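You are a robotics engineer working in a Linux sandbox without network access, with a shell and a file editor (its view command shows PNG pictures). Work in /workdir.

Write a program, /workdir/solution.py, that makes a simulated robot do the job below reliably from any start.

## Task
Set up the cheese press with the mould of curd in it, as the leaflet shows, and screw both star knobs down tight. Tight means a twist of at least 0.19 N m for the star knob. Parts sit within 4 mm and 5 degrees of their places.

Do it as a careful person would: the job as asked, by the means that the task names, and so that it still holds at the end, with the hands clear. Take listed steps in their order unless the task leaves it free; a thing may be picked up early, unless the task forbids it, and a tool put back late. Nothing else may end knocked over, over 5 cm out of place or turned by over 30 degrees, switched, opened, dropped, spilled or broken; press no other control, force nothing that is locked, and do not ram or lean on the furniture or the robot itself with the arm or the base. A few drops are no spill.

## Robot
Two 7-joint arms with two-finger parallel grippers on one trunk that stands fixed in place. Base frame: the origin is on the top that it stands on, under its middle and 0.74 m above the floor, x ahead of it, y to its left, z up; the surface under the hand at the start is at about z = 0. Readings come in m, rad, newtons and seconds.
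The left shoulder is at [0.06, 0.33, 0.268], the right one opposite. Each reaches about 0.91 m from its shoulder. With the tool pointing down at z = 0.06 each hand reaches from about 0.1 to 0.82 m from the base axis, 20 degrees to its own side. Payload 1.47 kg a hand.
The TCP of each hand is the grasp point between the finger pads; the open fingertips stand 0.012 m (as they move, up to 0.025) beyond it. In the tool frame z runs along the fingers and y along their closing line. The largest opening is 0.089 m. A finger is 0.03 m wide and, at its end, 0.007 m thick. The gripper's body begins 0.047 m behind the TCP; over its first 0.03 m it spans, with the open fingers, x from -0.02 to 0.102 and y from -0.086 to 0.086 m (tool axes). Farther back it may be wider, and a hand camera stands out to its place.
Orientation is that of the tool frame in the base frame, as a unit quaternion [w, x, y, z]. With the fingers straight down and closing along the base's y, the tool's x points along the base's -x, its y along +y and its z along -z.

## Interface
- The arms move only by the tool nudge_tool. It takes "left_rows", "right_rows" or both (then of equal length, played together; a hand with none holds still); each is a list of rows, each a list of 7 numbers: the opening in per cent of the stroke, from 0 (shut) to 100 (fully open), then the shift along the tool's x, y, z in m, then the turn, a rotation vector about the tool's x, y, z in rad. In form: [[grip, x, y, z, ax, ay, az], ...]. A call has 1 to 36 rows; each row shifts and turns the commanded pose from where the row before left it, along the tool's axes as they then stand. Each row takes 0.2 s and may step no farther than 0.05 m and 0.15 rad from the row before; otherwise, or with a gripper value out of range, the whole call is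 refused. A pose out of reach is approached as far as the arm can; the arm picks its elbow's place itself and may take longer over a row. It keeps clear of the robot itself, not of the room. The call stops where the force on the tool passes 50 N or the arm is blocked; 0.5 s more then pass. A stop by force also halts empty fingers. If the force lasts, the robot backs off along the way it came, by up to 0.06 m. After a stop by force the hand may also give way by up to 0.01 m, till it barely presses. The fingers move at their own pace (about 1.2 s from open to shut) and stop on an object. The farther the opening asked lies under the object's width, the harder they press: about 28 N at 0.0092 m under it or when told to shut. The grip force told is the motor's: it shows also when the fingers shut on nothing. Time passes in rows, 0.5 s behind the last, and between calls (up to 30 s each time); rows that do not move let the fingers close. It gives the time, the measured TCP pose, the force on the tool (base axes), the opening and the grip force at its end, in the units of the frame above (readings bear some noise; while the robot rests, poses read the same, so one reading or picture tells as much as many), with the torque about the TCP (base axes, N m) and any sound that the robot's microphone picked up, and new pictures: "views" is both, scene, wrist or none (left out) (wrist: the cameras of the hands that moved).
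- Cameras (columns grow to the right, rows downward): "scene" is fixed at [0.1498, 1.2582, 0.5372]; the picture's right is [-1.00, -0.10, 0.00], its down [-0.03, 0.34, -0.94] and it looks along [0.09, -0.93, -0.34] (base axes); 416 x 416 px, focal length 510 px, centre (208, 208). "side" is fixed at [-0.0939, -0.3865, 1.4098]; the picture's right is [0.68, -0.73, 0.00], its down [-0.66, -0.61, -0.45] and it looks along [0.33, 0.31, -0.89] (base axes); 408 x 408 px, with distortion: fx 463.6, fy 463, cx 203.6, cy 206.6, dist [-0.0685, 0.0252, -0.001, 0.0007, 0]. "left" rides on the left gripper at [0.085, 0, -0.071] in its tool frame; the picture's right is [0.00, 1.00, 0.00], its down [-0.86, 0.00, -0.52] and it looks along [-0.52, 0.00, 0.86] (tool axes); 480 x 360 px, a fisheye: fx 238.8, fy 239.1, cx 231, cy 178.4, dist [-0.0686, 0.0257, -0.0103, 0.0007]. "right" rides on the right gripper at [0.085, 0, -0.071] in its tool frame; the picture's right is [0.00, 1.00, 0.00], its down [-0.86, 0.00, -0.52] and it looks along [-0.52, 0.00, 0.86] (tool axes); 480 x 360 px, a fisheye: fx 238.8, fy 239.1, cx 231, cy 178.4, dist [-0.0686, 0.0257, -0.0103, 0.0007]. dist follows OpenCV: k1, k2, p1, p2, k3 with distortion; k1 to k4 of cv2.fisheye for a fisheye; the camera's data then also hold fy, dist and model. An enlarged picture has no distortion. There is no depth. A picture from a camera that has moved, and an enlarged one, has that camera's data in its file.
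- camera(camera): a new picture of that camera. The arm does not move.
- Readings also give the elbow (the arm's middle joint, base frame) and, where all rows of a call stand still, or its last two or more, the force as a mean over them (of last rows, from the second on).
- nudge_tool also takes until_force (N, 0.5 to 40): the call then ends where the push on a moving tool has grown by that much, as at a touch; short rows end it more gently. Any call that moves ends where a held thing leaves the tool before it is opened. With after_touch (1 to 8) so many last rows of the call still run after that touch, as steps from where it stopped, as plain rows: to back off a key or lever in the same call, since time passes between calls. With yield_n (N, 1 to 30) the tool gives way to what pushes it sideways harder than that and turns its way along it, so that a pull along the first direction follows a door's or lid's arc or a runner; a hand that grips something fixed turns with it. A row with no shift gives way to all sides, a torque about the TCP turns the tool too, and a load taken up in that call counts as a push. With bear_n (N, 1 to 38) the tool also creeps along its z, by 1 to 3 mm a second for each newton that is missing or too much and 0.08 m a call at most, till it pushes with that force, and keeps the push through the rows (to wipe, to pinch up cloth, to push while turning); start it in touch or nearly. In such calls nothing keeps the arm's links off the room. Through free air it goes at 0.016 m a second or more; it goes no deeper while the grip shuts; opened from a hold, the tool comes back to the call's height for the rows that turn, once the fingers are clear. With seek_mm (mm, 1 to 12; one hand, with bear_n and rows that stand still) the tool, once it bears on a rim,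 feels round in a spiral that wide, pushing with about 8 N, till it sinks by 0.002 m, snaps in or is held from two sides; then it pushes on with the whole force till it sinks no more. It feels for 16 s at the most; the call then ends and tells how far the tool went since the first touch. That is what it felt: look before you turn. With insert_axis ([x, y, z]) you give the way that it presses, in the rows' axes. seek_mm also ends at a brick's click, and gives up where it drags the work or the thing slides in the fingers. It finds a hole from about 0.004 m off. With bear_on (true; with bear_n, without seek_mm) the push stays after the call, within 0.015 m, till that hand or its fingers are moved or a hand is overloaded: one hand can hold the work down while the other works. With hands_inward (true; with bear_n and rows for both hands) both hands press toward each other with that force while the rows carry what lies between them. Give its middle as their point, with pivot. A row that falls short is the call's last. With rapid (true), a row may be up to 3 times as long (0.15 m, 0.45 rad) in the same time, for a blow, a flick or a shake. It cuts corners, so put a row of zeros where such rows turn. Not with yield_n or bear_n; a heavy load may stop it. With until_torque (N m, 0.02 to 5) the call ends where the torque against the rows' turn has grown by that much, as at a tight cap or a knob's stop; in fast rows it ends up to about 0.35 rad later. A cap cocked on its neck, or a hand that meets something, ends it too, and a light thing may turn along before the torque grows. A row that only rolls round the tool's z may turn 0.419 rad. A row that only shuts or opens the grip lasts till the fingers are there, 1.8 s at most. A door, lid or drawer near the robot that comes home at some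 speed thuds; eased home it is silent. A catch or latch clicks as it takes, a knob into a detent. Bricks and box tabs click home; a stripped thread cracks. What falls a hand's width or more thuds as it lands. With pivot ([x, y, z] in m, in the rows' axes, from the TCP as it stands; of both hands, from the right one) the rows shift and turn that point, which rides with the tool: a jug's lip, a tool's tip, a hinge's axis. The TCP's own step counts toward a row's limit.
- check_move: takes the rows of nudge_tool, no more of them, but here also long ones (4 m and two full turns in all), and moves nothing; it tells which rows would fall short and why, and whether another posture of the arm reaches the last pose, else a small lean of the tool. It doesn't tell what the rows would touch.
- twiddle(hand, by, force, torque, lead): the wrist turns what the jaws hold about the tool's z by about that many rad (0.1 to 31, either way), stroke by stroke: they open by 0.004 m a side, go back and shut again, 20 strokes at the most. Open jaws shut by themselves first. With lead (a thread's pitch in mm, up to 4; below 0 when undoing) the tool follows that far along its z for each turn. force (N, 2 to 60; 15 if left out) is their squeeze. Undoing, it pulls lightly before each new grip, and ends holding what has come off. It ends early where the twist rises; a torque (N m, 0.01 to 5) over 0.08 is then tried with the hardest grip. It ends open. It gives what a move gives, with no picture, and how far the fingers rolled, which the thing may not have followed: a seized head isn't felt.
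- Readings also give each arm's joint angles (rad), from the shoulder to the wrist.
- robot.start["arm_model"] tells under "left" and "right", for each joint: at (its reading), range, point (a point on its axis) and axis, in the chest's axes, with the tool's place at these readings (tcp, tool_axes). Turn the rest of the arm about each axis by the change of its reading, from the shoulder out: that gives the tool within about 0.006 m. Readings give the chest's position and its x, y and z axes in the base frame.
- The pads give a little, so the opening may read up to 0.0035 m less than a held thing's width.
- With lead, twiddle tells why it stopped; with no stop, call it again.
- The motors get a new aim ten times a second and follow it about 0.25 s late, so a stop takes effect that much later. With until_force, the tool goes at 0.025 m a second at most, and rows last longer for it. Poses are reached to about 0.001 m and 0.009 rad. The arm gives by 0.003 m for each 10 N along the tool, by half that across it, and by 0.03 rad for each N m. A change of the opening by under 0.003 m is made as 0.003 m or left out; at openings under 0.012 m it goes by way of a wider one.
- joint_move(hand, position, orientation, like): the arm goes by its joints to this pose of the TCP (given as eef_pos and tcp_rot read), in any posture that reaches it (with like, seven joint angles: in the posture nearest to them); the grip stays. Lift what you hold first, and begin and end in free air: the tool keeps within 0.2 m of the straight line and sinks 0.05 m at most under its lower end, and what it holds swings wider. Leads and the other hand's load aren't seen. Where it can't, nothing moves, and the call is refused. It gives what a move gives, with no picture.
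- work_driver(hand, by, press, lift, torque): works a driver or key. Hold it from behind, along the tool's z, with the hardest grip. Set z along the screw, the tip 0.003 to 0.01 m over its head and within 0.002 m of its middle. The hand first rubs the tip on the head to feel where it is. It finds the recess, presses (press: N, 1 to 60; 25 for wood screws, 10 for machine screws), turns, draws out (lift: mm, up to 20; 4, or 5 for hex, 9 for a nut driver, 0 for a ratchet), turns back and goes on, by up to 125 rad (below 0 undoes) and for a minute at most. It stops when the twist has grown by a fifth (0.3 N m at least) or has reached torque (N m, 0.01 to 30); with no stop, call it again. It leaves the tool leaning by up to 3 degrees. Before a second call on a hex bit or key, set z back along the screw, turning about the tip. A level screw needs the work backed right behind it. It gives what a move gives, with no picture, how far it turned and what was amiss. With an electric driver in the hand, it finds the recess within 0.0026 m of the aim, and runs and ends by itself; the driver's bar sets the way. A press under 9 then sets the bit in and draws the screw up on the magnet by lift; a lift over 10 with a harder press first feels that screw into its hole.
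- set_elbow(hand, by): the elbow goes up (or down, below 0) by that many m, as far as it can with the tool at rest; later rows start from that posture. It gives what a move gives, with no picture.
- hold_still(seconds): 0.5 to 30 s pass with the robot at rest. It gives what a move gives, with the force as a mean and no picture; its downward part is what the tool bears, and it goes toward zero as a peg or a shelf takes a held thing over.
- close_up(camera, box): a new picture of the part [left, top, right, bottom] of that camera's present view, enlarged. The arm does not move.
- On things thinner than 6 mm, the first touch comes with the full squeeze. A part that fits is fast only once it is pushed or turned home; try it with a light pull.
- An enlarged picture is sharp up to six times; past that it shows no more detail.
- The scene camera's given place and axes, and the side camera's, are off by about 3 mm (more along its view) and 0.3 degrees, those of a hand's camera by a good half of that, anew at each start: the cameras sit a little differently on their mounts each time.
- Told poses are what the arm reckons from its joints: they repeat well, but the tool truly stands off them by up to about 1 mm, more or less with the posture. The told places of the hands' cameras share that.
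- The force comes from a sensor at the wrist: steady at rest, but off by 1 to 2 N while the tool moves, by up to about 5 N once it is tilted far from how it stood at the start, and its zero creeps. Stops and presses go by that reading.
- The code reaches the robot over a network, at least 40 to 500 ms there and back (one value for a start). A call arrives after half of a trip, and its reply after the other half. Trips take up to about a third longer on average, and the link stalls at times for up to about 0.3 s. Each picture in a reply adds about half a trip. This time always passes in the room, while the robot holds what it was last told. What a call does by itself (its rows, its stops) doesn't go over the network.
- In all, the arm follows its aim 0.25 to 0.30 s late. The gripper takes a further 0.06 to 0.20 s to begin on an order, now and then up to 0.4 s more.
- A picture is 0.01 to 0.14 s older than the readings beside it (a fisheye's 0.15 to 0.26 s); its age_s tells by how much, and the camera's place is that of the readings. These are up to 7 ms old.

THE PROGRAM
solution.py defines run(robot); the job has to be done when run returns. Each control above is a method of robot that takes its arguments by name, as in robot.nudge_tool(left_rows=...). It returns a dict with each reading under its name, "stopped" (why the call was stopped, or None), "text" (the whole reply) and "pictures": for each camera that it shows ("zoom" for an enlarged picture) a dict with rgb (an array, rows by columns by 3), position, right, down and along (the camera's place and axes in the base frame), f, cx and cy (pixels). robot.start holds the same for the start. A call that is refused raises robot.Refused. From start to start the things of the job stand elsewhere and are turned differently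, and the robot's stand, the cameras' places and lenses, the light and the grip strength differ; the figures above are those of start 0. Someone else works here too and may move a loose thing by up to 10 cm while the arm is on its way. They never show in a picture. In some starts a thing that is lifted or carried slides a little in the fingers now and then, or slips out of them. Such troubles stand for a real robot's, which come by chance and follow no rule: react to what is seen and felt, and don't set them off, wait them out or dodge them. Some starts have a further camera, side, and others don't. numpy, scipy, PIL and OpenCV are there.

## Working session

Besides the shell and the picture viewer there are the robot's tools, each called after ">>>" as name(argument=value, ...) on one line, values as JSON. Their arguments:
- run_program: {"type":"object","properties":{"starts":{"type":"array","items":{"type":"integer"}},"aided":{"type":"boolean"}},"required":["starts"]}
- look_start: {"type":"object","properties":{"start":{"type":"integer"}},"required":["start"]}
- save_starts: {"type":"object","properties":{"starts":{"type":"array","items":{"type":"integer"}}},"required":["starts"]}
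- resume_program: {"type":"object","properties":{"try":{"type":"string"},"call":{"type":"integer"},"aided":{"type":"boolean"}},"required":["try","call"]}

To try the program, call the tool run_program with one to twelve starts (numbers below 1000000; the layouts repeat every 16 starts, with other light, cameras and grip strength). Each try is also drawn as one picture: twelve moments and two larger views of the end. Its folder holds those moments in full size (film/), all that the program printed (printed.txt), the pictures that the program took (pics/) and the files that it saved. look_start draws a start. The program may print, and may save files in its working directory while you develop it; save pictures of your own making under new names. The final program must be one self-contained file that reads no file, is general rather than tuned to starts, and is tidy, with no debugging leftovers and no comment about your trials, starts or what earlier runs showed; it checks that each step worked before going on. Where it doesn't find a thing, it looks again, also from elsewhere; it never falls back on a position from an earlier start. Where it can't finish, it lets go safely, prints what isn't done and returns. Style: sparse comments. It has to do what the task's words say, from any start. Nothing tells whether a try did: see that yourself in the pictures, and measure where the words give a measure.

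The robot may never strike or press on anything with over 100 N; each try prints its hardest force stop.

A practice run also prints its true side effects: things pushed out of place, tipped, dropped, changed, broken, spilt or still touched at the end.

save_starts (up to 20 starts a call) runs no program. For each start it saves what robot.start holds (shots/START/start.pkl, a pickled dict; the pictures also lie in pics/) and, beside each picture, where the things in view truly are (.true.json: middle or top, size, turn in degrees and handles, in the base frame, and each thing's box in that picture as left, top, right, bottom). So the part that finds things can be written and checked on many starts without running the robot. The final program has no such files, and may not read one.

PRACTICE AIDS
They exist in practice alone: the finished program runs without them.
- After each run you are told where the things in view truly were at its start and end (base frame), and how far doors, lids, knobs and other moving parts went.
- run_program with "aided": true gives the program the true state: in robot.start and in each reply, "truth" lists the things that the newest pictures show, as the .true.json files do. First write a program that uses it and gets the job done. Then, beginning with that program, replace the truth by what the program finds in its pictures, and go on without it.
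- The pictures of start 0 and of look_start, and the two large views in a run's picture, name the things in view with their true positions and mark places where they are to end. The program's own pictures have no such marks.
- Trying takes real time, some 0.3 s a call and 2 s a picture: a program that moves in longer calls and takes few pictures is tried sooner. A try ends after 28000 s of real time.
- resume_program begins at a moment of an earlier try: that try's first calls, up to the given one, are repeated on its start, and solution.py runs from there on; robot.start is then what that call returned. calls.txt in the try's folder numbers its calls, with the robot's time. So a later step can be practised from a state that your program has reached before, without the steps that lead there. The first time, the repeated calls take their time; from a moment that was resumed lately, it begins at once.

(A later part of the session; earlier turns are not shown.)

```bash
cd /workdir && ls && wc -l dev/*.py && cat build.sh && cat dev/a_vision.py
```

```text
__pycache__
build.sh
clean.py
dev
dev_bak1
dev_bak2
ed.py
m.png
m2.png
mkres.py
mont.py
ov.py
ov2.py
ov_lay.png
ov_scene.png
pics
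runs
shots
solution.py
start0
    27 dev/_res.py
   487 dev/a_vision.py
   381 dev/a_vision_v0.py
   388 dev/b_robot.py
   593 dev/c_task.py
    24 dev/col.py
    27 dev/e1.py
    32 dev/e2.py
    16 dev/e3.py
    20 dev/e4.py
    21 dev/e5.py
    11 dev/e6.py
    31 dev/g1.py
    34 dev/geo.py
    30 dev/k1.py
    11 dev/knob.py
    69 dev/lib0.py
    25 dev/m1.py
    16 dev/m2.py
     7 dev/mos.py
    11 dev/t3.py
    19 dev/t_det.py
    12 dev/t_det2.py
    27 dev/t_match.py
    25 dev/u.py
    16 dev/wall.py
    17 dev/x1.py
    15 dev/x2.py
    17 dev/x3.py
    15 dev/x4.py
    25 dev/x5.py
   113 dev/z_debug.py
  2562 total
#!/bin/sh
cd /workdir
cat dev/a_vision.py dev/b_robot.py dev/c_task.py > clean.py
if [ "$1" = clean ]; then cp clean.py solution.py; else cat clean.py dev/z_debug.py $1 > solution.py; fi
python -m py_compile solution.py && wc -l clean.py
"""Set up the cheese press as its leaflet shows and screw both star knobs tight.

Poses are 4x4 matrices in the base frame; a part's pose is that of the middle of its foot.
"""
from dataclasses import dataclass
from functools import cached_property

import cv2
import numpy as np
from scipy.optimize import least_squares
from scipy.spatial.transform import Rotation

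UP = np.array([0.0, 0.0, 1.0])
SIDE = {"left": 1, "right": -1}
SHOULDERS = {name: np.array([0.06, 0.33 * side]) for name, side in SIDE.items()}
FEET = [(np.zeros(2), 0.055)] + [(xy, 0.063) for xy in SHOULDERS.values()]
STROKE, PAD, WRIST = 0.089, 0.015, 0.247   # full opening, half a pad's width, wrist behind the TCP
ROLL_LIMIT, SWEEP = 2.7, 4 * np.pi / 3     # of the wrist either way, and of one stroke on a knob
TIGHT = 0.29                               # twist to reach on a knob, with a margin over the 0.19 asked
ATTEMPTS = 6
LEANS = np.radians((-32, 70))              # of the tool, with which a part can be stood on the table
TUCKED = 0.21                              # distance of a drawn-in hand from its shoulder

# Places to look from, as distance from the shoulder and azimuth (outward is positive).
STATIONS = [(0.23, -1.2), (0.42, -0.7), (0.4, -0.1), (0.24, 0.2)]
MORE_STATIONS = [(0.23, -1.6), (0.36, -1.1), (0.25, -0.6), (0.52, -0.7), (0.5, -0.3), (0.45, 0.3), (0.25, 0.9)]
# Roll of the wrist, and the TCP's distance behind and above the post's end.
CALIBRATION_VIEWS = [(-1.9, 0.075, 0.06), (-1.9, 0.0, 0.06), (0.0, 0.0, 0.06), (0.0, 0.075, 0.06),
                     (0.0, 0.04, 0.13), (1.9, 0.075, 0.06), (1.9, 0.0, 0.06)]
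SHIFTS = [(r * np.cos(a), r * np.sin(a)) for r, n in ((0.0, 1), (0.001, 4), (0.002, 6))
          for a in np.arange(n) * 2 * np.pi / n]
SHORT = "it fell short"
CHANCE = np.random.default_rng(0)


class Trouble(Exception):
    """A step went wrong and may be tried again."""


# ---------------------------------------------------------------- geometry

def wrap(angle, period=2 * np.pi):
    return (angle + period / 2) % period - period / 2


def turn(vector):
    return Rotation.from_rotvec(vector).as_matrix()


def rotvec(matrix):
    return Rotation.from_matrix(matrix).as_rotvec()


def pose(position=(0, 0, 0), axes=np.eye(3)):
    result = np.eye(4)
    result[:3, :3], result[:3, 3] = axes, position
    return result


def standing(xy, z=0.0, yaw=0.0):
    return pose((xy[0], xy[1], z), turn(UP * yaw))


def hanging(position, yaw, lean=0.0):
    """Tool pointing down with its camera toward yaw; a positive lean raises the camera."""
    return pose(position, turn(UP * yaw) @ np.diag([1, -1, -1]) @ turn((0, lean, 0)))


def raised(frame, by):
    return pose(UP * by) @ frame


def at_height(frame, z):
    return raised(frame, z - frame[2, 3])


def carry(frame, points):
    """Points of a frame, or of each of several frames, in the base frame."""
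    shift = frame[:3, 3] if frame.ndim == 2 else frame[:, None, :3, 3]
    return np.asarray(points) @ np.swapaxes(frame[..., :3, :3], -1, -2) + shift


def bearing(vector):
    return np.arctan2(vector[1], vector[0])


def heading(angle):
    return np.array([np.cos(angle), np.sin(angle)])


def part_yaw(frame):
    return bearing(frame[:, 0])


def tool_yaw(frame):
    return bearing(frame[:, 1]) + np.pi / 2


def tilt(frame):
    return np.arccos(min(1.0, abs(frame[2, 2])))


def apart(a, b):
    return np.linalg.norm(a[:2, 3] - b[:2, 3])


def corner_distance(a, b):
    """Signed distance to a corner, from the signed distances to its two sides."""
    return np.hypot(np.maximum(a, 0), np.maximum(b, 0)) + np.minimum(np.maximum(a, b), 0)


def line(start, end, step, spin):
    """Poses from start to end, no more than step and spin apart."""
    shift, twist = end[:3, 3] - start[:3, 3], rotvec(end[:3, :3] @ start[:3, :3].T)
    count = int(max(np.linalg.norm(shift) / step, np.linalg.norm(twist) / spin)) + 1
    return [pose(start[:3, 3] + t * shift, turn(t * twist) @ start[:3, :3]) for t in np.arange(1, count + 1) / count]


# ---------------------------------------------------------------- the parts

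def ring(radius, z, count=48, x=0.0, lobes=0.0):
    """Edge points, each followed by its tangent."""
    a = np.linspace(0, 2 * np.pi, count, endpoint=False)
    r, dr = radius + lobes * np.cos(6 * a), -6 * lobes * np.sin(6 * a)
    c, s = np.cos(a), np.sin(a)
    tangent = np.c_[dr * c - r * s, dr * s + r * c, 0 * a]
    return np.c_[x + r * c, r * s, z + 0 * a, tangent / np.hypot(r, dr)[:, None]]


def rectangle(half_x, half_y, z, spacing):
    edges = []
    for sign in (1, -1):
        for x in np.arange(spacing / 2 - half_x, half_x, spacing):
            edges.append((x, sign * half_y, z, -sign, 0, 0))
        for y in np.arange(spacing / 2 - half_y, half_y, spacing):
            edges.append((sign * half_x, y, z, 0, sign, 0))
    return np.array(edges)


@dataclass(eq=False)
class Kind:
    name: str
    stack: list                 # its sections, as (radius, bottom, top)
    edges: np.ndarray           # upper edges
    paint: str = ""
    face: float = 0.0           # height of the face that shows the paint
    half: tuple = (0.0, 0.0)    # half sides, for the rectangular parts
    period: float = 0.0         # turn after which it looks the same; 0 if round
    skirt: np.ndarray = None    # lower edges, seen only on the near side
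    shaft: tuple = None         # heights between which its flanks are seen
    hollow: tuple = None        # radius and floor of a vessel's inside
    bore: float = 0.0           # radius of the hole in its foot
    rests: tuple = (0, 90)      # tilts, in degrees, at which it can lie on the table
    reversible: bool = False    # alike at both ends
    width: float = 0.0          # between the pads
    tips: float = 0.0           # height of the fingertips in the grasp
    floor: float = 0.002        # lowest height that a pad's corner may take
    offset: tuple = (0.0, 0.0)  # of the grasp from the part's axis, in tool x and y

    def __post_init__(self):
        self.radius, low, high = max(self.stack)
        self.height, self.waist = self.stack[-1][2], (low + high) / 2
        self.middle = UP * self.height / 2
        self.extent = np.hypot(*self.half) + self.radius
        rims = [self.edges, rectangle(*self.half, 0, 0.006) if any(self.half) else ring(self.stack[0][0], 0, 64)]
        rims += [ring(self.bore, 0, 24)] if self.bore else []
        self.rims = np.vstack(rims + ([] if self.skirt is None else [self.skirt]))

    def distance(self, frame, points):
        """Level distance of points from the part's footprint."""
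        x, y = np.moveaxis((points[..., :2] - frame[:2, 3]) @ frame[:2, :2], -1, 0)
        return corner_distance(np.abs(x) - self.half[0], np.abs(y) - self.half[1]) - self.radius

    def depth(self, points):
        """Signed distance from its surface of points in the part's own frame."""
        x, y, z = np.moveaxis(points, -1, 0)
        level = corner_distance(np.abs(x) - self.half[0], np.abs(y) - self.half[1])
        solid = np.min([corner_distance(level - r, np.maximum(low - z, z - high)) for r, low, high in self.stack], 0)
        return np.maximum(solid, -corner_distance(level - self.hollow[0], self.hollow[1] - z)) if self.hollow else solid

    def contours(self, eyes, stride):
        """Rims and flanks for each of several eyes anywhere round the part, and whether each is in sight."""
        edges = [np.broadcast_to(self.rims[::stride], (len(eyes), *self.rims[::stride].shape))]
        for radius, low, high in [] if self.period else self.stack:
            spread = np.arccos(np.minimum(1, radius / np.hypot(*eyes.T[:2])))[:, None, None] * [[-1], [1]]
            heights = np.linspace(low, high, 3 + int(20 * (high - low) / self.height / stride))[1:-1]
            a, z = np.broadcast_arrays(bearing(eyes.T)[:, None, None] + spread, heights)
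            edges.append(np.stack([radius * np.cos(a), radius * np.sin(a), z, 0 * a, 0 * a, 0 * a + 1], -1).reshape(len(eyes), -1, 6))
        edges = np.concatenate(edges, 1).astype(np.float32)
        rays = eyes[:, None].astype(np.float32) - edges[..., :3]
        rays /= np.linalg.norm(rays, axis=2, keepdims=True)
        return edges, np.all([self.depth(edges[..., :3] + d * rays) > -0.0006 for d in (0.002, 0.007, 0.018)], 0)

    def outline(self, eye):
        """The edges that are seen from an eye above, in the part's own frame."""
        edges = [self.edges]
        if self.skirt is not None:
            outward = np.cross(self.skirt[:, 3:], UP)
            sight = eye - self.skirt[:, :3]
            near = (outward * sight).sum(1) > 0.3 * np.linalg.norm(sight[:, :2], axis=1)
            edges.append(self.skirt[near & (self.skirt[:, :2] @ eye[:2] > 0)])
        if self.shaft:
            spread = np.arccos(min(1.0, self.radius / np.linalg.norm(eye[:2])))
            for a in (bearing(eye) - spread, bearing(eye) + spread):
                edges.append([(*self.radius * heading(a), z, *UP) for z in np.linspace(*self.shaft, 10)])
        return np.vstack(edges)


POST_X, POST_TOP, PITCH = 0.088, 0.222, 0.0015
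POST = Kind("post", [(0.005, 0, POST_TOP)], ring(0.004, POST_TOP), shaft=(0.213, 0.2205))
BASE = Kind("press base", [(0, 0, 0.034)], np.r_[rectangle(0.12, 0.082, 0.034, 0.008), ring(0.063, 0.034)],
            "wood", 0.034, half=(0.12, 0.082), period=np.pi)
DISH = Kind("whey dish", [(0.062, 0, 0.024)], np.r_[ring(0.062, 0.024, 64), ring(0.059, 0.024, 64)],
            "steel", 0.016, hollow=(0.059, 0.004), rests=(0, 180), width=0.005, tips=0.011, floor=0.008, offset=(0.0, 0.0595))
MOULD = Kind("curd mould", [(0.05, 0, 0.074)], np.r_[ring(0.05, 0.074, 64), ring(0.047, 0.074, 64)],
             "cream", 0.066, hollow=(0.047, 0.05), rests=(0, 90, 180), width=0.005, tips=0.054, floor=0.054, offset=(0.0, 0.0473))
FOLLOWER = Kind("follower disc", [(0.046, 0, 0.014), (0.009, 0.014, 0.038)], np.r_[ring(0.046, 0.014, 72), ring(0.007, 0.038, 24)],
                "wood", 0.014, rests=(0, 147), width=0.018, tips=0.017, floor=0.0165)
PUSHER = Kind("pusher block", [(0.025, 0, 0.052), (0.004, 0.052, 0.063)], np.r_[ring(0.025, 0.052, 64), ring(0.003, 0.063, 16)],
              "brown", 0.052, bore=0.0105, width=0.05, tips=0.013)
BAR = Kind("press bar", [(0, 0, 0.018)],
           np.vstack([rectangle(0.112, 0.018, 0.018, 0.006)] + [ring(0.0058, 0.018, 24, x) for x in (-POST_X, 0, POST_X)]),
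           "wood", 0.018, half=(0.112, 0.018), period=np.pi, reversible=True, width=0.036, tips=0.003, offset=(0.033, 0.0))
SPRING = Kind("press spring", [(0.011, 0, 0.036)], np.r_[ring(0.011, 0.036), ring(0.006, 0.036, 32)],
              "red", 0.03, bore=0.006, reversible=True, width=0.022, tips=0.004)
WASHER = Kind("thrust washer", [(0.015, 0, 0.009)], np.r_[ring(0.015, 0.009), ring(0.0055, 0.009, 32)],
              "brass", 0.008, bore=0.0055, rests=(0, 0, 90), reversible=True, width=0.03, tips=0.002)
KNOB = Kind("star knob", [(0.012, 0, 0.013), (0.02, 0.013, 0.0275)], ring(0.019, 0.0268, 96, lobes=0.00295),
            "black", 0.025, period=np.pi / 3, skirt=ring(0.019, 0.013, 96, lobes=0.00295), bore=0.005,
            rests=(0, 62, 90, 180), width=0.038, tips=0.008)
STOCK = {BASE: 1, BAR: 1, MOULD: 1, DISH: 1, FOLLOWER: 1, PUSHER: 1, SPRING: 2, WASHER: 2, KNOB: 2}

# Ranges of log red/blue, log red/green and log brightness, each relative to the table top.
PAINTS = {
    "table": [((-9, 0.25), (-9, 0.14), (-9, 0.7))],
    "wood": [((0.78, 1.4), (0.3, 0.56), (-0.05, 9))],
    "steel": [((0.28, 0.78), (0.12, 0.42), (-0.5, 9))],
    "cream": [((0.45, 0.9), (0.1, 0.36), (0.15, 9))],
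    "brown": [((0.52, 1.5), (0.27, 0.78), (-1.0, 0.15))],
    "red": [((0.75, 9), (0.68, 9), (-9, 9))],
    "brass": [((0.8, 9), (0.15, 0.75), (-9, 9)), ((0.35, 9), (0.1, 0.75), (0.55, 9))],
    "black": [((0.25, 0.8), (0.1, 0.42), (-9, -0.3))],
}


# ---------------------------------------------------------------- vision

def remap(image, pixels):
    flat = pixels.reshape(-1, 2).astype(np.float32)
    block = np.pad(flat, ((0, -len(flat) % 1024), (0, 0))).reshape(-1, 1024, 2)
    values = cv2.remap(image, block, None, cv2.INTER_LINEAR, borderMode=cv2.BORDER_CONSTANT)
    return values.reshape(len(block) * 1024, -1)[:len(flat)].reshape(*pixels.shape[:-1], -1)


def grid(low, high, cell, z=0.0):
    x, y = np.meshgrid(*(np.arange(a, b, cell) for a, b in zip(low, high)))
    return np.dstack([x, y, 0 * x + z])


def camera_pose(picture):
    return pose(picture["position"], turn(rotvec(np.array([picture["right"], picture["down"], picture["along"]]).T)))


class View:
    """A picture of a hand's camera; mount corrects the camera's told pose."""

    def __init__(self, picture, told, mount):
        self.picture, self.told, self.frame = picture, told, told @ mount
        self.rgb = np.asarray(picture["rgb"], np.float32)
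        self.eye = self.frame[:3, 3]

    def local(self, points):
        return (points - self.eye) @ self.frame[:3, :3]

    def pixels(self, points):
        pic, p = self.picture, self.local(points)
        if pic.get("model") == "fisheye":
            r = np.hypot(p[..., 0], p[..., 1]) + 1e-9
            a = np.arctan2(r, p[..., 2])
            scale = a * np.polyval([*pic["dist"][::-1], 1], a * a) / r
        else:
            scale = 1 / np.maximum(p[..., 2], 1e-6)
        return p[..., :2] * scale[..., None] * (pic["f"], pic.get("fy", pic["f"])) + (pic["cx"], pic["cy"])

    def inside(self, pixels, margin=2):
        return ((pixels > margin) & (pixels < np.array(self.rgb.shape[1::-1]) - 1 - margin)).all(-1)

    def shows(self, points):
        """Whether points are in the picture and not behind the open gripper."""
        x, y, z = np.moveaxis(self.local(points), -1, 0)
        free = (y < 0.13 * z) | ((y < 0.55 * z) & (np.abs(x) < 0.3 * z))
        return free & (np.hypot(x, y) < 1.4 * z) & self.inside(self.pixels(points))

    @cached_property
    def colours(self):
        logs = np.log(cv2.GaussianBlur(self.rgb, (0, 0), 0.7) + 4)
        return np.dstack([logs[..., 0] - logs[..., 2], logs[..., 0] - logs[..., 1],
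                          np.log(np.exp(logs).mean(2))])

    @cached_property
    def table_colour(self):
        points = grid((0.0, -0.6), (0.7, 0.7), 0.005)
        seen = remap(self.colours, self.pixels(points[self.shows(points)]))
        bluest = np.percentile(seen[:, 0], 15)
        return np.median(seen[seen[:, 0] < bluest + 0.1], axis=0)

    def painted(self, points, paint):
        colours = remap(self.colours, self.pixels(points)) - self.table_colour
        return np.max([np.clip(0.5 + np.minimum(colours - box[:, 0], box[:, 1] - colours) / 0.1, 0, 1).min(-1)
                       for box in np.array(PAINTS[paint])], axis=0)

    def gradients(self, sigma):
        smooth = cv2.GaussianBlur(self.rgb, (0, 0), sigma)
        return [cv2.Sobel(smooth, cv2.CV_32F, *order, scale=sigma / 8) for order in ((1, 0), (0, 1))]

    @cached_property
    def slopes(self):
        return self.gradients(1.0)

    @cached_property
    def grain(self):
        gx, gy = self.slopes
        return np.sqrt(4 * np.median((gx * gx + gy * gy).sum(2)) + 2.0)

    def edge_field(self, sigma=1.0):
        """Edge direction as a doubled angle; unit length on clear edges."""
        gx, gy = self.gradients(sigma)
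        xx, yy, xy = (gx * gx).sum(2), (gy * gy).sum(2), (gx * gy).sum(2)
        return np.dstack([xx - yy, 2 * xy]) / (xx + yy + np.float32(self.grain ** 2))[..., None]

    def normals(self, points, tangents):
        along = self.pixels(points + 1e-4 * tangents) - self.pixels(points)
        return along[..., ::-1] * (1, -1) / (np.linalg.norm(along, axis=-1, keepdims=True) + 1e-12)

    def edge_offsets(self, pixels, normals, window):
        """Distance along each normal to the best edge within window, and that edge's weight."""
        steps = np.arange(-window, window + 0.1, 0.5)
        line = pixels[:, None] + steps[:, None] * normals[:, None]
        gx, gy = (remap(slope, line) for slope in self.slopes)
        strength = np.linalg.norm(gx * normals[:, None, :1] + gy * normals[:, None, 1:], axis=2)
        before, here, after = strength[:, :-2], strength[:, 1:-1], strength[:, 2:]
        merit = here * (here >= before) * (here > after) * np.exp(-(steps[1:-1] / window) ** 2)
        best = np.arange(len(pixels)), merit.argmax(1)
        bend = np.minimum(before[best] - 2 * here[best] + after[best], -1e-6)
        offsets = steps[1:-1][best[1]] + np.clip(0.25 * (before[best] - after[best]) / bend, -0.5, 0.5)
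        weights = merit[best] ** 2 / (merit[best] ** 2 + 4 * self.grain ** 2)
        return offsets, weights * self.inside(pixels, window)


def support(field, pixels, normals):
    """How well an edge field bears out edges with these normals, from -1 to 1."""
    edges, x, y = remap(field, pixels), normals[..., 0], normals[..., 1]
    return edges[..., 0] * (x * x - y * y) + edges[..., 1] * 2 * x * y


def match(view, kind, guess, spans, tool=None):
    """Fit a part's edges to a picture.

    spans: how far guess may be off along and about the base's axes, or those of the tool that holds it.
    Returns the pose and the share of the edges that the picture bears out.
    """
    spans = np.array(spans, float)
    outline = kind.outline(carry(np.linalg.inv(guess), view.eye))
    axes, pivot = (np.eye(3), carry(guess, UP * kind.height)) if tool is None else (tool[:3, :3], carry(tool, UP * 0.018))
    arms, tangents = carry(guess, outline[:, :3]) - pivot, outline[:, 3:] @ guess[:3, :3].T

    def moved(x):
        return (pivot + x[..., :3] @ axes.T)[..., None, :] + arms @ np.swapaxes(turn(x[..., 3:] @ axes.T), -1, -2)

    def normals_at(x):
        return view.normals(moved(x), tangents @ turn(axes @ x[3:]).T)

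    lever = np.r_[1, 1, 1, [np.linalg.norm(np.cross(arms, axis), axis=1).max() for axis in axes.T]]
    per_metre = view.picture["f"] / view.local(pivot)[2]
    cell = max(0.0004, 1.5 / per_metre)
    while np.prod(2 * np.round(spans * lever / cell) + 1) > 12000:
        cell *= 1.1
    ticks = [np.arange(-n, n + 1) * cell / arm for n, arm in zip(np.round(spans * lever / cell), lever)]
    field = cv2.GaussianBlur(view.edge_field(), (0, 0), max(0.7, 0.4 * cell * per_metre))
    best, x = -np.inf, None
    for spin in ticks[5]:
        trials = np.stack(np.meshgrid(*ticks[:5], [spin]), -1).reshape(-1, 6)
        scores = support(field, view.pixels(moved(trials)), normals_at(np.r_[np.zeros(5), spin])).mean(1)
        if scores.max() > best:
            best, x = scores.max(), trials[scores.argmax()]

    free = np.flatnonzero(spans)
    for window in np.round(np.geomspace(max(4.0, 1.3 * cell * per_metre), 3.0, 6)):
        pixels, normals = view.pixels(moved(x)), normals_at(x)
        offsets, weights = view.edge_offsets(pixels, normals, window)
        shifted = view.pixels(moved(x + 1e-6 * np.eye(6)[free]))
        jacobian = ((shifted - pixels) * normals).sum(-1).T / 1e-6
        prior, step = np.diag(9 / spans[free] ** 2), np.zeros(len(free))
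        for _ in range(5):
            w = weights / (1 + ((offsets - jacobian @ step) / (window / 4)) ** 2)
            step = np.linalg.solve((jacobian.T * w) @ jacobian + prior, (jacobian.T * w) @ offsets - prior @ x[free])
        x[free] += step

    shown = view.inside(view.pixels(moved(x)))
    borne = support(view.edge_field(), view.pixels(moved(x)), normals_at(x)) > 0.5
    found = pose(pivot + axes @ x[:3], turn(axes @ x[3:])) @ pose(-pivot) @ guess
    return found, (borne & shown).sum() / max(shown.sum(), 0.6 * len(shown))


def lug_bearing(view, dish):
    """Direction of one of the dish's six lugs: theirs are the only radial edges in it."""
    a, r = np.meshgrid(np.radians(np.arange(0, 360, 0.5)), np.linspace(0.05, 0.056, 7))
    band = remap(view.rgb, view.pixels(carry(dish, np.dstack([r * np.cos(a), r * np.sin(a), 0 * a + 0.011]))))
    change = np.linalg.norm(np.roll(band, 2, 1) - np.roll(band, -2, 1), axis=2)
    change = change ** 2 / (change ** 2 + (4 * np.median(change) + 2) ** 2)
    return part_yaw(dish) + np.angle((change * np.exp(6j * a)).sum()) / 6


def candidates(view, kind, cell=0.002):
    """Scored guesses at a part on the table: its paint within its outline, and bare table round it."""
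    points = grid(view.eye[:2] - 0.45, view.eye[:2] + 0.45, cell, kind.face)
    shown = view.shows(points)
    table = view.painted(points, "table")
    inner = (shown * (1 - table) * (0.5 + 0.5 * view.painted(points, kind.paint))).astype(np.float32)
    outer = (shown * table).astype(np.float32)
    size = (int((kind.extent + 0.015) / cell) + 0.1) * cell
    stencil = grid((-size, -size), (size + cell / 2, size + cell / 2), cell)
    best, yaws = np.zeros_like(inner), np.zeros_like(inner)
    for yaw in np.radians(np.arange(0, 180, 3)) if any(kind.half) else [0.0]:
        distance = kind.distance(standing((0, 0), 0, yaw), stencil)
        body, margin = distance < -0.002, (distance > 0.004) & (distance < 0.013)
        score = cv2.filter2D(inner, -1, body / body.sum()) * cv2.filter2D(outer, -1, margin / margin.sum())
        yaws[score > best] = yaw
        best = np.maximum(best, score)
    found = []
    while len(found) < 6 and best.max() > 0.25:
        at = np.unravel_index(best.argmax(), best.shape)
        found.append((best[at], kind, standing(points[at], 0, yaws[at])))
        best[kind.distance(found[-1][2], points) < kind.radius + kind.half[1]] = 0
    return found


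def about_middle(kind, axes, shifts):
    """Poses that turn a part about its middle and then shift it."""
    frames = np.tile(np.eye(4), (len(axes), 1, 1))
    frames[:, :3, :3], frames[:, :3, 3] = axes, shifts + kind.middle - axes @ kind.middle
    return frames


def tumbled(kind, places):
    """Random poses of a part with its middle at places; most lie as it can on a table."""
    count = len(places)
    angles = CHANCE.random((count, 3)) ** (1, 2, 1) * (360, 180, 360)
    resting = CHANCE.random(count) < 0.6
    angles[resting, 1], angles[resting, 2] = CHANCE.choice(kind.rests, resting.sum()), 90
    return about_middle(kind, Rotation.from_euler("ZYZ", angles, degrees=True).as_matrix(), places - kind.middle)


def agreement(view, kind, frames, blur, stride=3):
    """How well a picture shows a part at each of these poses: a merit, and the share of its edges."""
    sigma = max(1.0, blur * view.picture["f"] / np.linalg.norm(np.median(frames[:, :3, 3], 0) - view.eye))
    field, merits, shares = view.edge_field(sigma), [], []
    for some in np.array_split(frames, 1 + len(frames) // 2000):
        edges, seen = kind.contours(carry(np.linalg.inv(some), view.eye[None])[:, 0], stride)
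        points = carry(some, edges[..., :3])
        seen &= view.shows(points)
        borne = support(field, view.pixels(points), view.normals(points, carry(some, edges[..., 3:]) - some[:, None, :3, 3]))
        inner = carry(some, 0.6 * kind.rims[::len(kind.rims) // 12, :3] + 0.4 * kind.middle)
        paint = (view.painted(inner, kind.paint) - view.painted(inner, "table")).mean(1)
        merits.append(((borne - 0.2) * seen).mean(1) + 0.15 * paint)
        shares.append(((borne > 0.5) & seen).sum(1) / np.maximum(seen.sum(1), 0.4 * seen.shape[1]))
    return np.concatenate(merits), np.concatenate(shares)


def breed(views, kind, frames, coarse, fine, chains=24, brood=40):
    """Improve the best of many poses by random steps that grow ever finer; returns them and their merits, best first."""
    def merit(poses, blur):
        return np.mean([agreement(view, kind, poses, blur / 2)[0] for view in views], 0)

    frames = frames[np.argsort(-merit(frames, coarse))]
    looks = np.round(np.c_[carry(frames, kind.middle[None])[:, 0] / kind.extent, 1.5 * frames[:, :3, 2]])
    frames = frames[np.sort(np.unique(looks, axis=0, return_index=True)[1])][:chains]
    levers = np.array([np.linalg.norm(np.cross(kind.rims[:, :3] - kind.middle, axis), axis=1).max() for axis in np.eye(3)])
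    for blur in np.geomspace(coarse, fine, 14):
        steps = CHANCE.normal(0, 0.7 * blur, (len(frames), brood, 6)) / np.r_[1, 1, 1, levers]
        flat = steps.reshape(-1, 6)
        merits = merit(np.repeat(frames, brood, 0) @ about_middle(kind, turn(flat[:, 3:]), flat[:, :3]), blur)
        best = np.argsort(-merits.reshape(-1, brood))[:, :5]
        step = np.take_along_axis(steps, best[..., None], 1).mean(1)
        frames = frames @ about_middle(kind, turn(step[:, 3:]), step[:, :3])
    merits = merit(frames, fine)
    return frames[np.argsort(-merits)], -np.sort(-merits)
```

```bash
cd /workdir && cat dev/b_robot.py
```

```text
# ---------------------------------------------------------------- the room

@dataclass(eq=False)
class Part:
    kind: Kind
    pose: np.ndarray
    placed: bool = False

    @property
    def upright(self):
        return self.pose[2, 2] > 0.9999

    @property
    def top(self):
        return carry(self.pose, self.kind.rims[:, :3])[:, 2].max()

    def distance(self, points):
        """Level distance of points from a bound on the part's footprint."""
        flat = standing(carry(self.pose, self.kind.middle), 0, part_yaw(self.pose))
        return self.kind.distance(flat, points) - self.kind.height / 2 * np.sin(tilt(self.pose))


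def distance_to(mask, cell):
    """Signed distance to the cells of a mask."""
    inside, outside = (cv2.distanceTransform(m.astype(np.uint8), cv2.DIST_L2, 5) for m in (mask, ~mask))
    return np.clip((outside - inside) * cell, -1, 1)


class Room:
    """What stands in a hand's way. A wall is assumed wherever the table ends."""

    LOW, CELL, LEAFLET_TOP = (-0.6, -1.1), 0.005, 0.27

    def __init__(self):
        self.points = grid(self.LOW, (1.2, 1.1), self.CELL)
        self.bare = np.zeros(self.points.shape[:2], bool)
        self.parts = []
        self.to_wall = self.to_leaflet = None

    def near(self, xy, radius):
        return np.linalg.norm(self.points[..., :2] - xy, axis=2) < radius

    def note(self, view):
        table = view.shows(self.points) & (view.painted(self.points, "table") > 0.5)
        self.bare |= cv2.morphologyEx(table.astype(np.uint8), cv2.MORPH_OPEN, np.ones((3, 3))) > 0
        for part in self.parts:
            self.bare |= part.distance(self.points) < 0.03
        _, labels, sizes, _ = cv2.connectedComponentsWithStats(self.bare.astype(np.uint8))
        top = np.argwhere(labels == 1 + sizes[1:, cv2.CC_STAT_AREA].argmax())[:, ::-1]
        hull = cv2.fillConvexPoly(np.zeros(self.bare.shape, np.uint8), cv2.convexHull(top.astype(np.int32)), 1) > 0
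        home = self.near(SHOULDERS["left"], 0.3) | self.near(SHOULDERS["right"], 0.3) | self.near((0, 0), 0.3)
        covered = cv2.morphologyEx((hull & ~self.bare & ~home).astype(np.uint8), cv2.MORPH_OPEN, np.ones((15, 15)))
        self.to_wall, self.to_leaflet = distance_to(~hull & ~home, self.CELL), distance_to(covered > 0, self.CELL)

    def read(self, field, points):
        return remap(field, (points[..., :2] - self.LOW) / self.CELL)[..., 0]

    def walls(self, points):
        """Level distances of points from the wall and the leaflet, each with its height."""
        return [(self.read(self.to_wall, points), 9), (self.read(self.to_leaflet, points), self.LEAFLET_TOP)]

    def crowding(self, balls, ignore=()):
        """A cost for how near balls (x, y, z, radius) come to things; 50 or more if they meet one."""
        balls = balls.reshape(-1, 4)
        gaps = [corner_distance(level, balls[:, 2] - top) for level, top in self.walls(balls)]
        gaps += [part.kind.depth(carry(np.linalg.inv(part.pose), balls[:, :3])) for part in self.parts if part not in ignore]
        gaps = (np.array(gaps) - balls[:, 3]).min(1)
        meets = (np.delete(gaps, 1) < 0).sum() + (balls[:, 2] < balls[:, 3] - 0.001).any()
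        return 5 * (np.clip(1 - gaps / 0.025, 0, 3) ** 2).sum() + 50 * meets

    def headroom(self, balls, margin):
        """How far the balls of each pose have to be raised to pass over everything by margin."""
        reach, heights = balls[..., 3] + margin, np.zeros(balls.shape[:-1])
        for level, top in self.walls(balls) + [(part.distance(balls), part.top) for part in self.parts]:
            bulge = np.sqrt(np.maximum(reach ** 2 - np.maximum(level, 0) ** 2, 0))
            heights = np.maximum(heights, (level < reach) * (top + bulge))
        return (np.maximum(heights, reach) - balls[..., 2]).max(-1)

    def vacant(self, xy, radius):
        """Whether a disc of the table is clear of the robot's feet and of all known parts."""
        return (all(np.linalg.norm(xy - foot) > radius + size for foot, size in FEET)
                and all(part.distance(xy) > radius for part in self.parts))

    def tops(self, below):
        """Height map of the parts that stand lower than below."""
        tops = np.zeros(self.bare.shape)
        for part in self.parts:
            if part.kind is not POST and part.upright and part.pose[2, 3] < below:
                level, hollow = part.distance(self.points) + part.kind.radius, part.kind.hollow or (-9, 0)
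                for radius, _, top in part.kind.stack:
                    top = part.pose[2, 3] + np.where(level < hollow[0], hollow[1], top)
                    tops = np.maximum(tops, (level < radius - 0.001) * top)
        return tops.astype(np.float32)

    def dropped(self, kind, frames, below):
        """The poses let down till the part lies on the table or on something."""
        points, frames = carry(frames, kind.rims[::3, :3]), frames.copy()
        frames[:, 2, 3] += (self.read(self.tops(below), points) - points[..., 2]).max(1)
        return frames


# ---------------------------------------------------------------- the hands

def fingertip(opening):
    """How far the fingertips stand beyond the TCP."""
    return np.sqrt(0.055 ** 2 - (opening / 2 - 0.009) ** 2) - 0.03


def gripper_balls(opening):
    tip, y = fingertip(opening), opening / 2
    half = [(x, y + 0.004, tip - 0.005, 0.005) for x in (-0.01, 0, 0.01)]
    half += [(x, y + 0.007, tip - 0.022, 0.009) for x in (-0.007, 0.007)]
    half += [(0, y + 0.014, tip - 0.045, 0.016), (0, y + 0.027, -0.06, 0.018),
             (0, 0.02, -0.082, 0.035), (-0.03, 0.018, -0.105, 0.026)]
    middle = [(0.09, 0, -0.08, 0.02), (0.055, 0, -0.11, 0.018)] + [(0, 0, z, 0.045) for z in (-0.14, -0.19, -WRIST)]
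    return np.vstack([half, np.array(half) * (1, -1, 1, 1), middle])


def part_balls(kind):
    radius = kind.radius or kind.half[1]
    size = min(radius, 0.012)
    return np.array([(x + (radius - size) * np.cos(a), (radius - size) * np.sin(a), size, size)
                     for x in np.unique(np.linspace(-1, 1, 9) * (kind.half[0] - kind.half[1]))
                     for a in np.linspace(0, 2 * np.pi, 16 if radius > 0.03 else 6, endpoint=False)])


class Hand:
    """One arm. aim is the commanded pose, which the rows of a call start from."""

    def __init__(self, robot, name, room):
        self.robot, self.name, self.room = robot, name, room
        self.shoulder = SHOULDERS[name]
        self.readings = dict(robot.start)
        self.aim, self.opening = self.tcp, STROKE
        self.mount, self.base = np.eye(4), None   # once calibrated, with the press base as this arm finds it
        self.lens = robot.start["pictures"][name]
        self.camera = np.linalg.inv(self.tcp) @ camera_pose(self.lens)
        self.load = self.held = None   # the kind of part in the fingers, and its pose in the tool frame

    def call(self, control, **arguments):
        self.readings.update(getattr(self.robot, control)(**arguments))
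        return self.readings

    def read(self, key):
        return self.readings[f"{self.name}_{key}"]

    @property
    def tcp(self):
        return pose(self.read("eef_pos"), Rotation.from_quat(np.roll(self.read("tcp_rot"), -1)).as_matrix())

    @property
    def foot(self):
        """Height of the held part's foot."""
        return (self.tcp @ self.held)[2, 3]

    def hang(self, frame):
        """How far the held part reaches under the TCP at this pose."""
        return frame[2, 3] - carry(frame @ self.held, self.load.rims[:, :3])[:, 2].min()

    def bringing(self, place):
        """The tool pose that puts the held part at place."""
        return place @ np.linalg.inv(self.held)

    def radius(self, frame):
        return np.linalg.norm(frame[:2, 3] - self.shoulder)

    def azimuth(self, frame):
        return bearing(frame[:2, 3] - self.shoulder)

    def roll(self, frame):
        """Angle of the camera from the direction away from the shoulder."""
        return wrap(tool_yaw(frame) - self.azimuth(frame))

    def station(self, radius, azimuth, z, roll=0.0):
        return hanging((*self.shoulder + radius * heading(azimuth), z), azimuth + roll)

    def spare(self, frame):
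        """How far a pose lies within the arm's reach; below 0 if out of it."""
        wrist = frame @ pose((0, 0, -WRIST))
        stretch = np.hypot(self.radius(wrist) - 0.076, wrist[2, 3] - 0.268)
        other = min(np.linalg.norm(f[:2, 3] - self.shoulder * (1, -1)) for f in (frame, wrist))
        return min(0.635 - stretch, 1.5 * (self.radius(wrist) - 0.185), other - 0.22, ROLL_LIMIT - abs(self.roll(frame)))

    def balls(self, poses, opening=None):
        """Gripper, load and forearm at these poses, as balls."""
        shape = gripper_balls(self.opening if opening is None else opening)
        if self.load:
            load = part_balls(self.load)
            shape = np.r_[shape, np.c_[carry(self.held, load[:, :3]), load[:, 3]]]
        balls = []
        for frame in poses:
            wrist, back = carry(frame, (0, 0, -WRIST)), np.r_[-heading(self.azimuth(frame)), 0]
            forearm = [(*wrist + 0.076 * back, 0.05), (*wrist + 0.15 * back + 0.03 * UP, 0.045)]
            balls.append(np.r_[np.c_[carry(frame, shape[:, :3]), shape[:, 3]], forearm])
        return np.array(balls)

    # -- moving

    def rows(self, poses):
        steps = [np.linalg.inv(a) @ b for a, b in zip([self.aim, *poses], poses)]
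        return {f"{self.name}_rows": [[100 * self.opening / STROKE, *s[:3, 3].tolist(), *rotvec(s[:3, :3]).tolist()]
                                      for s in steps]}

    def reaches(self, poses):
        picks = np.unique(np.linspace(0, len(poses) - 1, 30).round().astype(int))
        try:
            return "every row" in self.robot.check_move(**self.rows([poses[i] for i in picks]))["text"]
        except self.robot.Refused:
            return False

    def play(self, poses, **options):
        """Run through poses; returns why the hand stopped short, or None."""
        for first in range(0, len(poses), 36):
            part = poses[first:first + 36]
            stopped = self.call("nudge_tool", views="none", **self.rows(part), **options)["stopped"]
            tcp = self.tcp
            if stopped:
                path = [p for a, b in zip([self.aim, *part], part) for p in line(a, b, 0.0005, 0.01)]
                self.aim = min(path, key=lambda p: np.linalg.norm((p - tcp)[:3] * (0.1, 0.1, 0.1, 1)))
            else:
                self.aim = part[-1]
            if np.linalg.norm((tcp - self.aim)[:3] * (0.1, 0.1, 0.1, 1)) > 0.006:
                self.aim = tcp
                stopped = stopped or SHORT
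            if stopped:
                return stopped
        return None

    def follow(self, poses, **options):
        if not poses:
            return
        stopped = self.play(poses, **options)
        if stopped == SHORT and np.linalg.norm((poses[-1] - self.aim)[:3] * (0.1, 0.1, 0.1, 1)) < 0.025:
            stopped = self.play(line(self.aim, poses[-1], 0.005, 0.05), **options)
        if stopped:
            raise Trouble(f"the {self.name} hand stopped: {stopped}")
        self.aim = pose(0.3 * (self.tcp - self.aim)[:3, 3]) @ self.aim

    def go(self, goal, step=0.02):
        self.follow(line(self.aim, goal, step, 0.1) + [goal])

    def arc(self, start, end):
        """Poses that swing round the shoulder, so that the wrist stays within its range."""
        ends = np.array([(self.radius(f), self.azimuth(f), f[2, 3], self.roll(f)) for f in (start, end)])
        leans = np.array([rotvec(self.station(*e)[:3, :3].T @ f[:3, :3]) for e, f in zip(ends, (start, end))])
        r, a, z, roll = ends[1] - ends[0]
        count = 1 + int(max(np.hypot(r, a * ends[:, 0].max()) / (0.024 if self.load else 0.034),
                            (abs(a + roll) + np.linalg.norm(leans[1] - leans[0])) / 0.14))
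        return [self.station(*(1 - t, t) @ ends) @ pose(axes=turn((1 - t, t) @ leans))
                for t in np.arange(1, count + 1) / count]

    def overpass(self, path, floor, margin):
        """The level path raised to floor and over all that is under it; None if a wall is in the way."""
        own = np.array([p[2, 3] for p in path])
        if self.load:
            floor = floor + np.array([self.hang(p) for p in path])
        need = np.maximum(own + self.room.headroom(self.balls(path), margin), np.maximum(floor, min(own[0], own[-1])))
        need[[0, -1]] = np.maximum(need, own)[[0, -1]]
        rows = np.arange(len(path))
        z = (need - (0.06 if self.load else 0.02) * np.abs(rows - rows[:, None])).max(1)
        z = np.minimum(np.maximum.accumulate(z), np.maximum.accumulate(z[::-1])[::-1])
        over = [at_height(p, height) for p, height in zip(path, z)]
        if z.max() > 0.45 or min(map(self.spare, over[1:])) < min(0, self.spare(path[0]), self.spare(path[-1])) - 0.01:
            return None
        stops = [path[0], *over, path[-1]]
        return [p for a, b in zip(stops, stops[1:]) for p in line(a, b, 0.025 if self.load else 0.04, 0.145)]

    def route(self, goal):
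        """A clear way to goal that keeps a load as low as it can; None if there is none."""
        start = self.aim
        roll = np.copysign(np.pi / 2, self.roll(start) + self.roll(goal))
        tucked = [start, *(self.station(TUCKED, self.azimuth(f), 0.3, roll) for f in (start, goal)), goal]
        paths = [(self.arc(start, goal), 0), ([p for a, b in zip(tucked, tucked[1:]) for p in self.arc(a, b)], 0.3)]
        if self.load and apart(start, goal) > 0.1:
            for via in [pose((*0.14 * heading(tool_yaw(goal) + a), 0)) @ goal for a in np.arange(8) * np.pi / 4]:
                paths.append((self.arc(start, via) + line(via, goal, 0.02, 0.1), 0))
        if self.load:
            paths = [(path, floor) for path, floor in paths if all(
                self.load.distance(p @ self.held, foot) > size for p in path for foot, size in FEET)]
        for margin in (0.016, 0.004):
            for least in (0.045, 0.12, 0.24) if self.load else (0.16, 0.28):
                ways = [self.overpass([start, *path], max(floor, least), margin) for path, floor in paths]
                for way in sorted(filter(None, ways), key=lambda way: sum(p[2, 3] for p in way))[:2]:
                    if self.reaches(way):
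                        return way
        return None

    def travel(self, goal, guarded=0.0):
        """Go to goal; within guarded of it the hand goes slowly and stops at a touch."""
        self.lift_elbow()
        poses = self.route(goal)
        if poses is None:
            raise Trouble(f"the {self.name} hand finds no clear way")
        last = next((i for i, p in enumerate(poses) if apart(p, goal) < guarded), len(poses))
        self.follow(poses[:last])
        self.follow(poses[last:], until_force=8)

    def lift_elbow(self):
        aside = (self.read("elbow")[:2] - self.shoulder) @ heading(self.azimuth(self.aim) + np.pi / 2)
        if abs(aside) > 0.13:
            self.call("set_elbow", hand=self.name, by=0.2)

    def unwind(self, goal):
        """Go by the joints to a pose in free air, in the plain elbow-up posture."""
        side = SIDE[self.name]
        like = [-side * self.azimuth(goal), -0.5, 0, 1.9, 0, 1.4, side * self.roll(goal)]
        self.call("joint_move", hand=self.name, position=goal[:3, 3].tolist(), like=[float(q) for q in like],
                  orientation=np.roll(Rotation.from_matrix(goal[:3, :3]).as_quat(), 1).tolist())
        self.aim = self.tcp

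    def park(self):
        azimuth = SIDE[self.name] * 1.3
        if abs(self.azimuth(self.aim) - azimuth) > 0.05 or self.radius(self.aim) > TUCKED + 0.01:
            self.load, self.opening = None, 0.03
            self.travel(self.station(TUCKED, azimuth, 0.34, np.copysign(np.pi / 2, self.roll(self.aim))))
            self.unwind(self.aim)

    def settle(self, goal):
        """Come to goal from a small turn away: the arm leaves very small steps out."""
        for sign in (1, -1, 1, -1, 1):
            away = goal @ pose((0, 0, -0.004), turn(sign * np.array((0.012, 0.012, 0.025))))
            self.follow(line(self.aim, away, 0.02, 0.1) + [goal, goal])
            shift, twist = (self.tcp - goal)[:3, 3], rotvec(self.tcp[:3, :3] @ goal[:3, :3].T)
            self.aim = pose(self.aim[:3, 3] + 0.3 * shift, turn(0.4 * twist) @ self.aim[:3, :3])
            if np.linalg.norm(shift[:2]) < 0.0006 and np.linalg.norm(twist) < 0.005:
                return

    def twist(self, by, step, **options):
        """Roll the tool clockwise as seen from above; returns why it stopped short, or None."""
        count = int(abs(by) / step) + 1
        stopped = self.play([self.aim @ pose(axes=turn(UP * by * n / count)) for n in range(1, count + 1)], **options)
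        if "bear_n" in options:
            self.aim = at_height(self.aim, self.tcp[2, 3] - 0.0003 * options["bear_n"])
        return stopped

    def feel(self, goal, step, force=4.0):
        """Move toward goal until something is touched; returns whether it was."""
        stopped = self.play(line(self.aim, goal, step, 0.05), until_force=force)
        if self.load:
            self.check_load()
        return bool(stopped)

    # -- gripping

    def fingers(self, opening):
        self.opening = float(np.clip(opening, 0, STROKE))
        self.play([self.aim] * 3)

    def holds(self, kind=None):
        width, wanted = self.read("grip_width"), (kind or self.load).width
        return max(0.0008, wanted - 0.005) < width < 1.1 * wanted + 0.005 and self.read("grasp_force") > 5

    def check_load(self):
        if not self.holds():
            raise Trouble(f"the {self.load.name} is not properly in the fingers")

    def let_go(self):
        self.fingers(self.load.width + 0.008)
        self.load = None

    # -- looking

    def view(self, picture):
        """The camera is placed by the TCP's reading, so that sights and moves share one frame."""
        told = camera_pose(picture)
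        told[:3, 3] += (self.tcp - told @ np.linalg.inv(self.camera))[:3, 3]
        return View(picture, told, self.mount)

    def picture(self):
        return self.view(self.call("camera", camera=self.name)["pictures"][self.name])

    def close_up(self, kind, guess, margin, whole=False):
        wide = View(self.lens, self.tcp @ self.camera, self.mount)
        edges = carry(guess, (kind.rims if whole else kind.edges)[:, :3])
        corners = wide.pixels(edges[:, None] + margin * np.r_[np.eye(3), -np.eye(3)]).reshape(-1, 2)
        size = np.array(wide.rgb.shape[1::-1])
        side = int(np.clip(np.ptp(corners, axis=0).max() + 10, 80, size[1]))
        corner = np.clip((corners.min(0) + corners.max(0) - side) / 2, 0, size - side).astype(int).tolist()
        reply = self.call("close_up", camera=self.name, box=[*corner, corner[0] + side, corner[1] + side])
        return self.view(reply["pictures"]["zoom"])

    def sight(self, kind, guess, span, spin=0.1):
        """Measure an upright part near guess; returns its pose, the fit's share and the view."""
        view = self.close_up(kind, guess, span)
        spin = min(spin, kind.period / 2)
        return (*match(view, kind, guess, (span, span, 0, 0, 0, spin)), view)
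```

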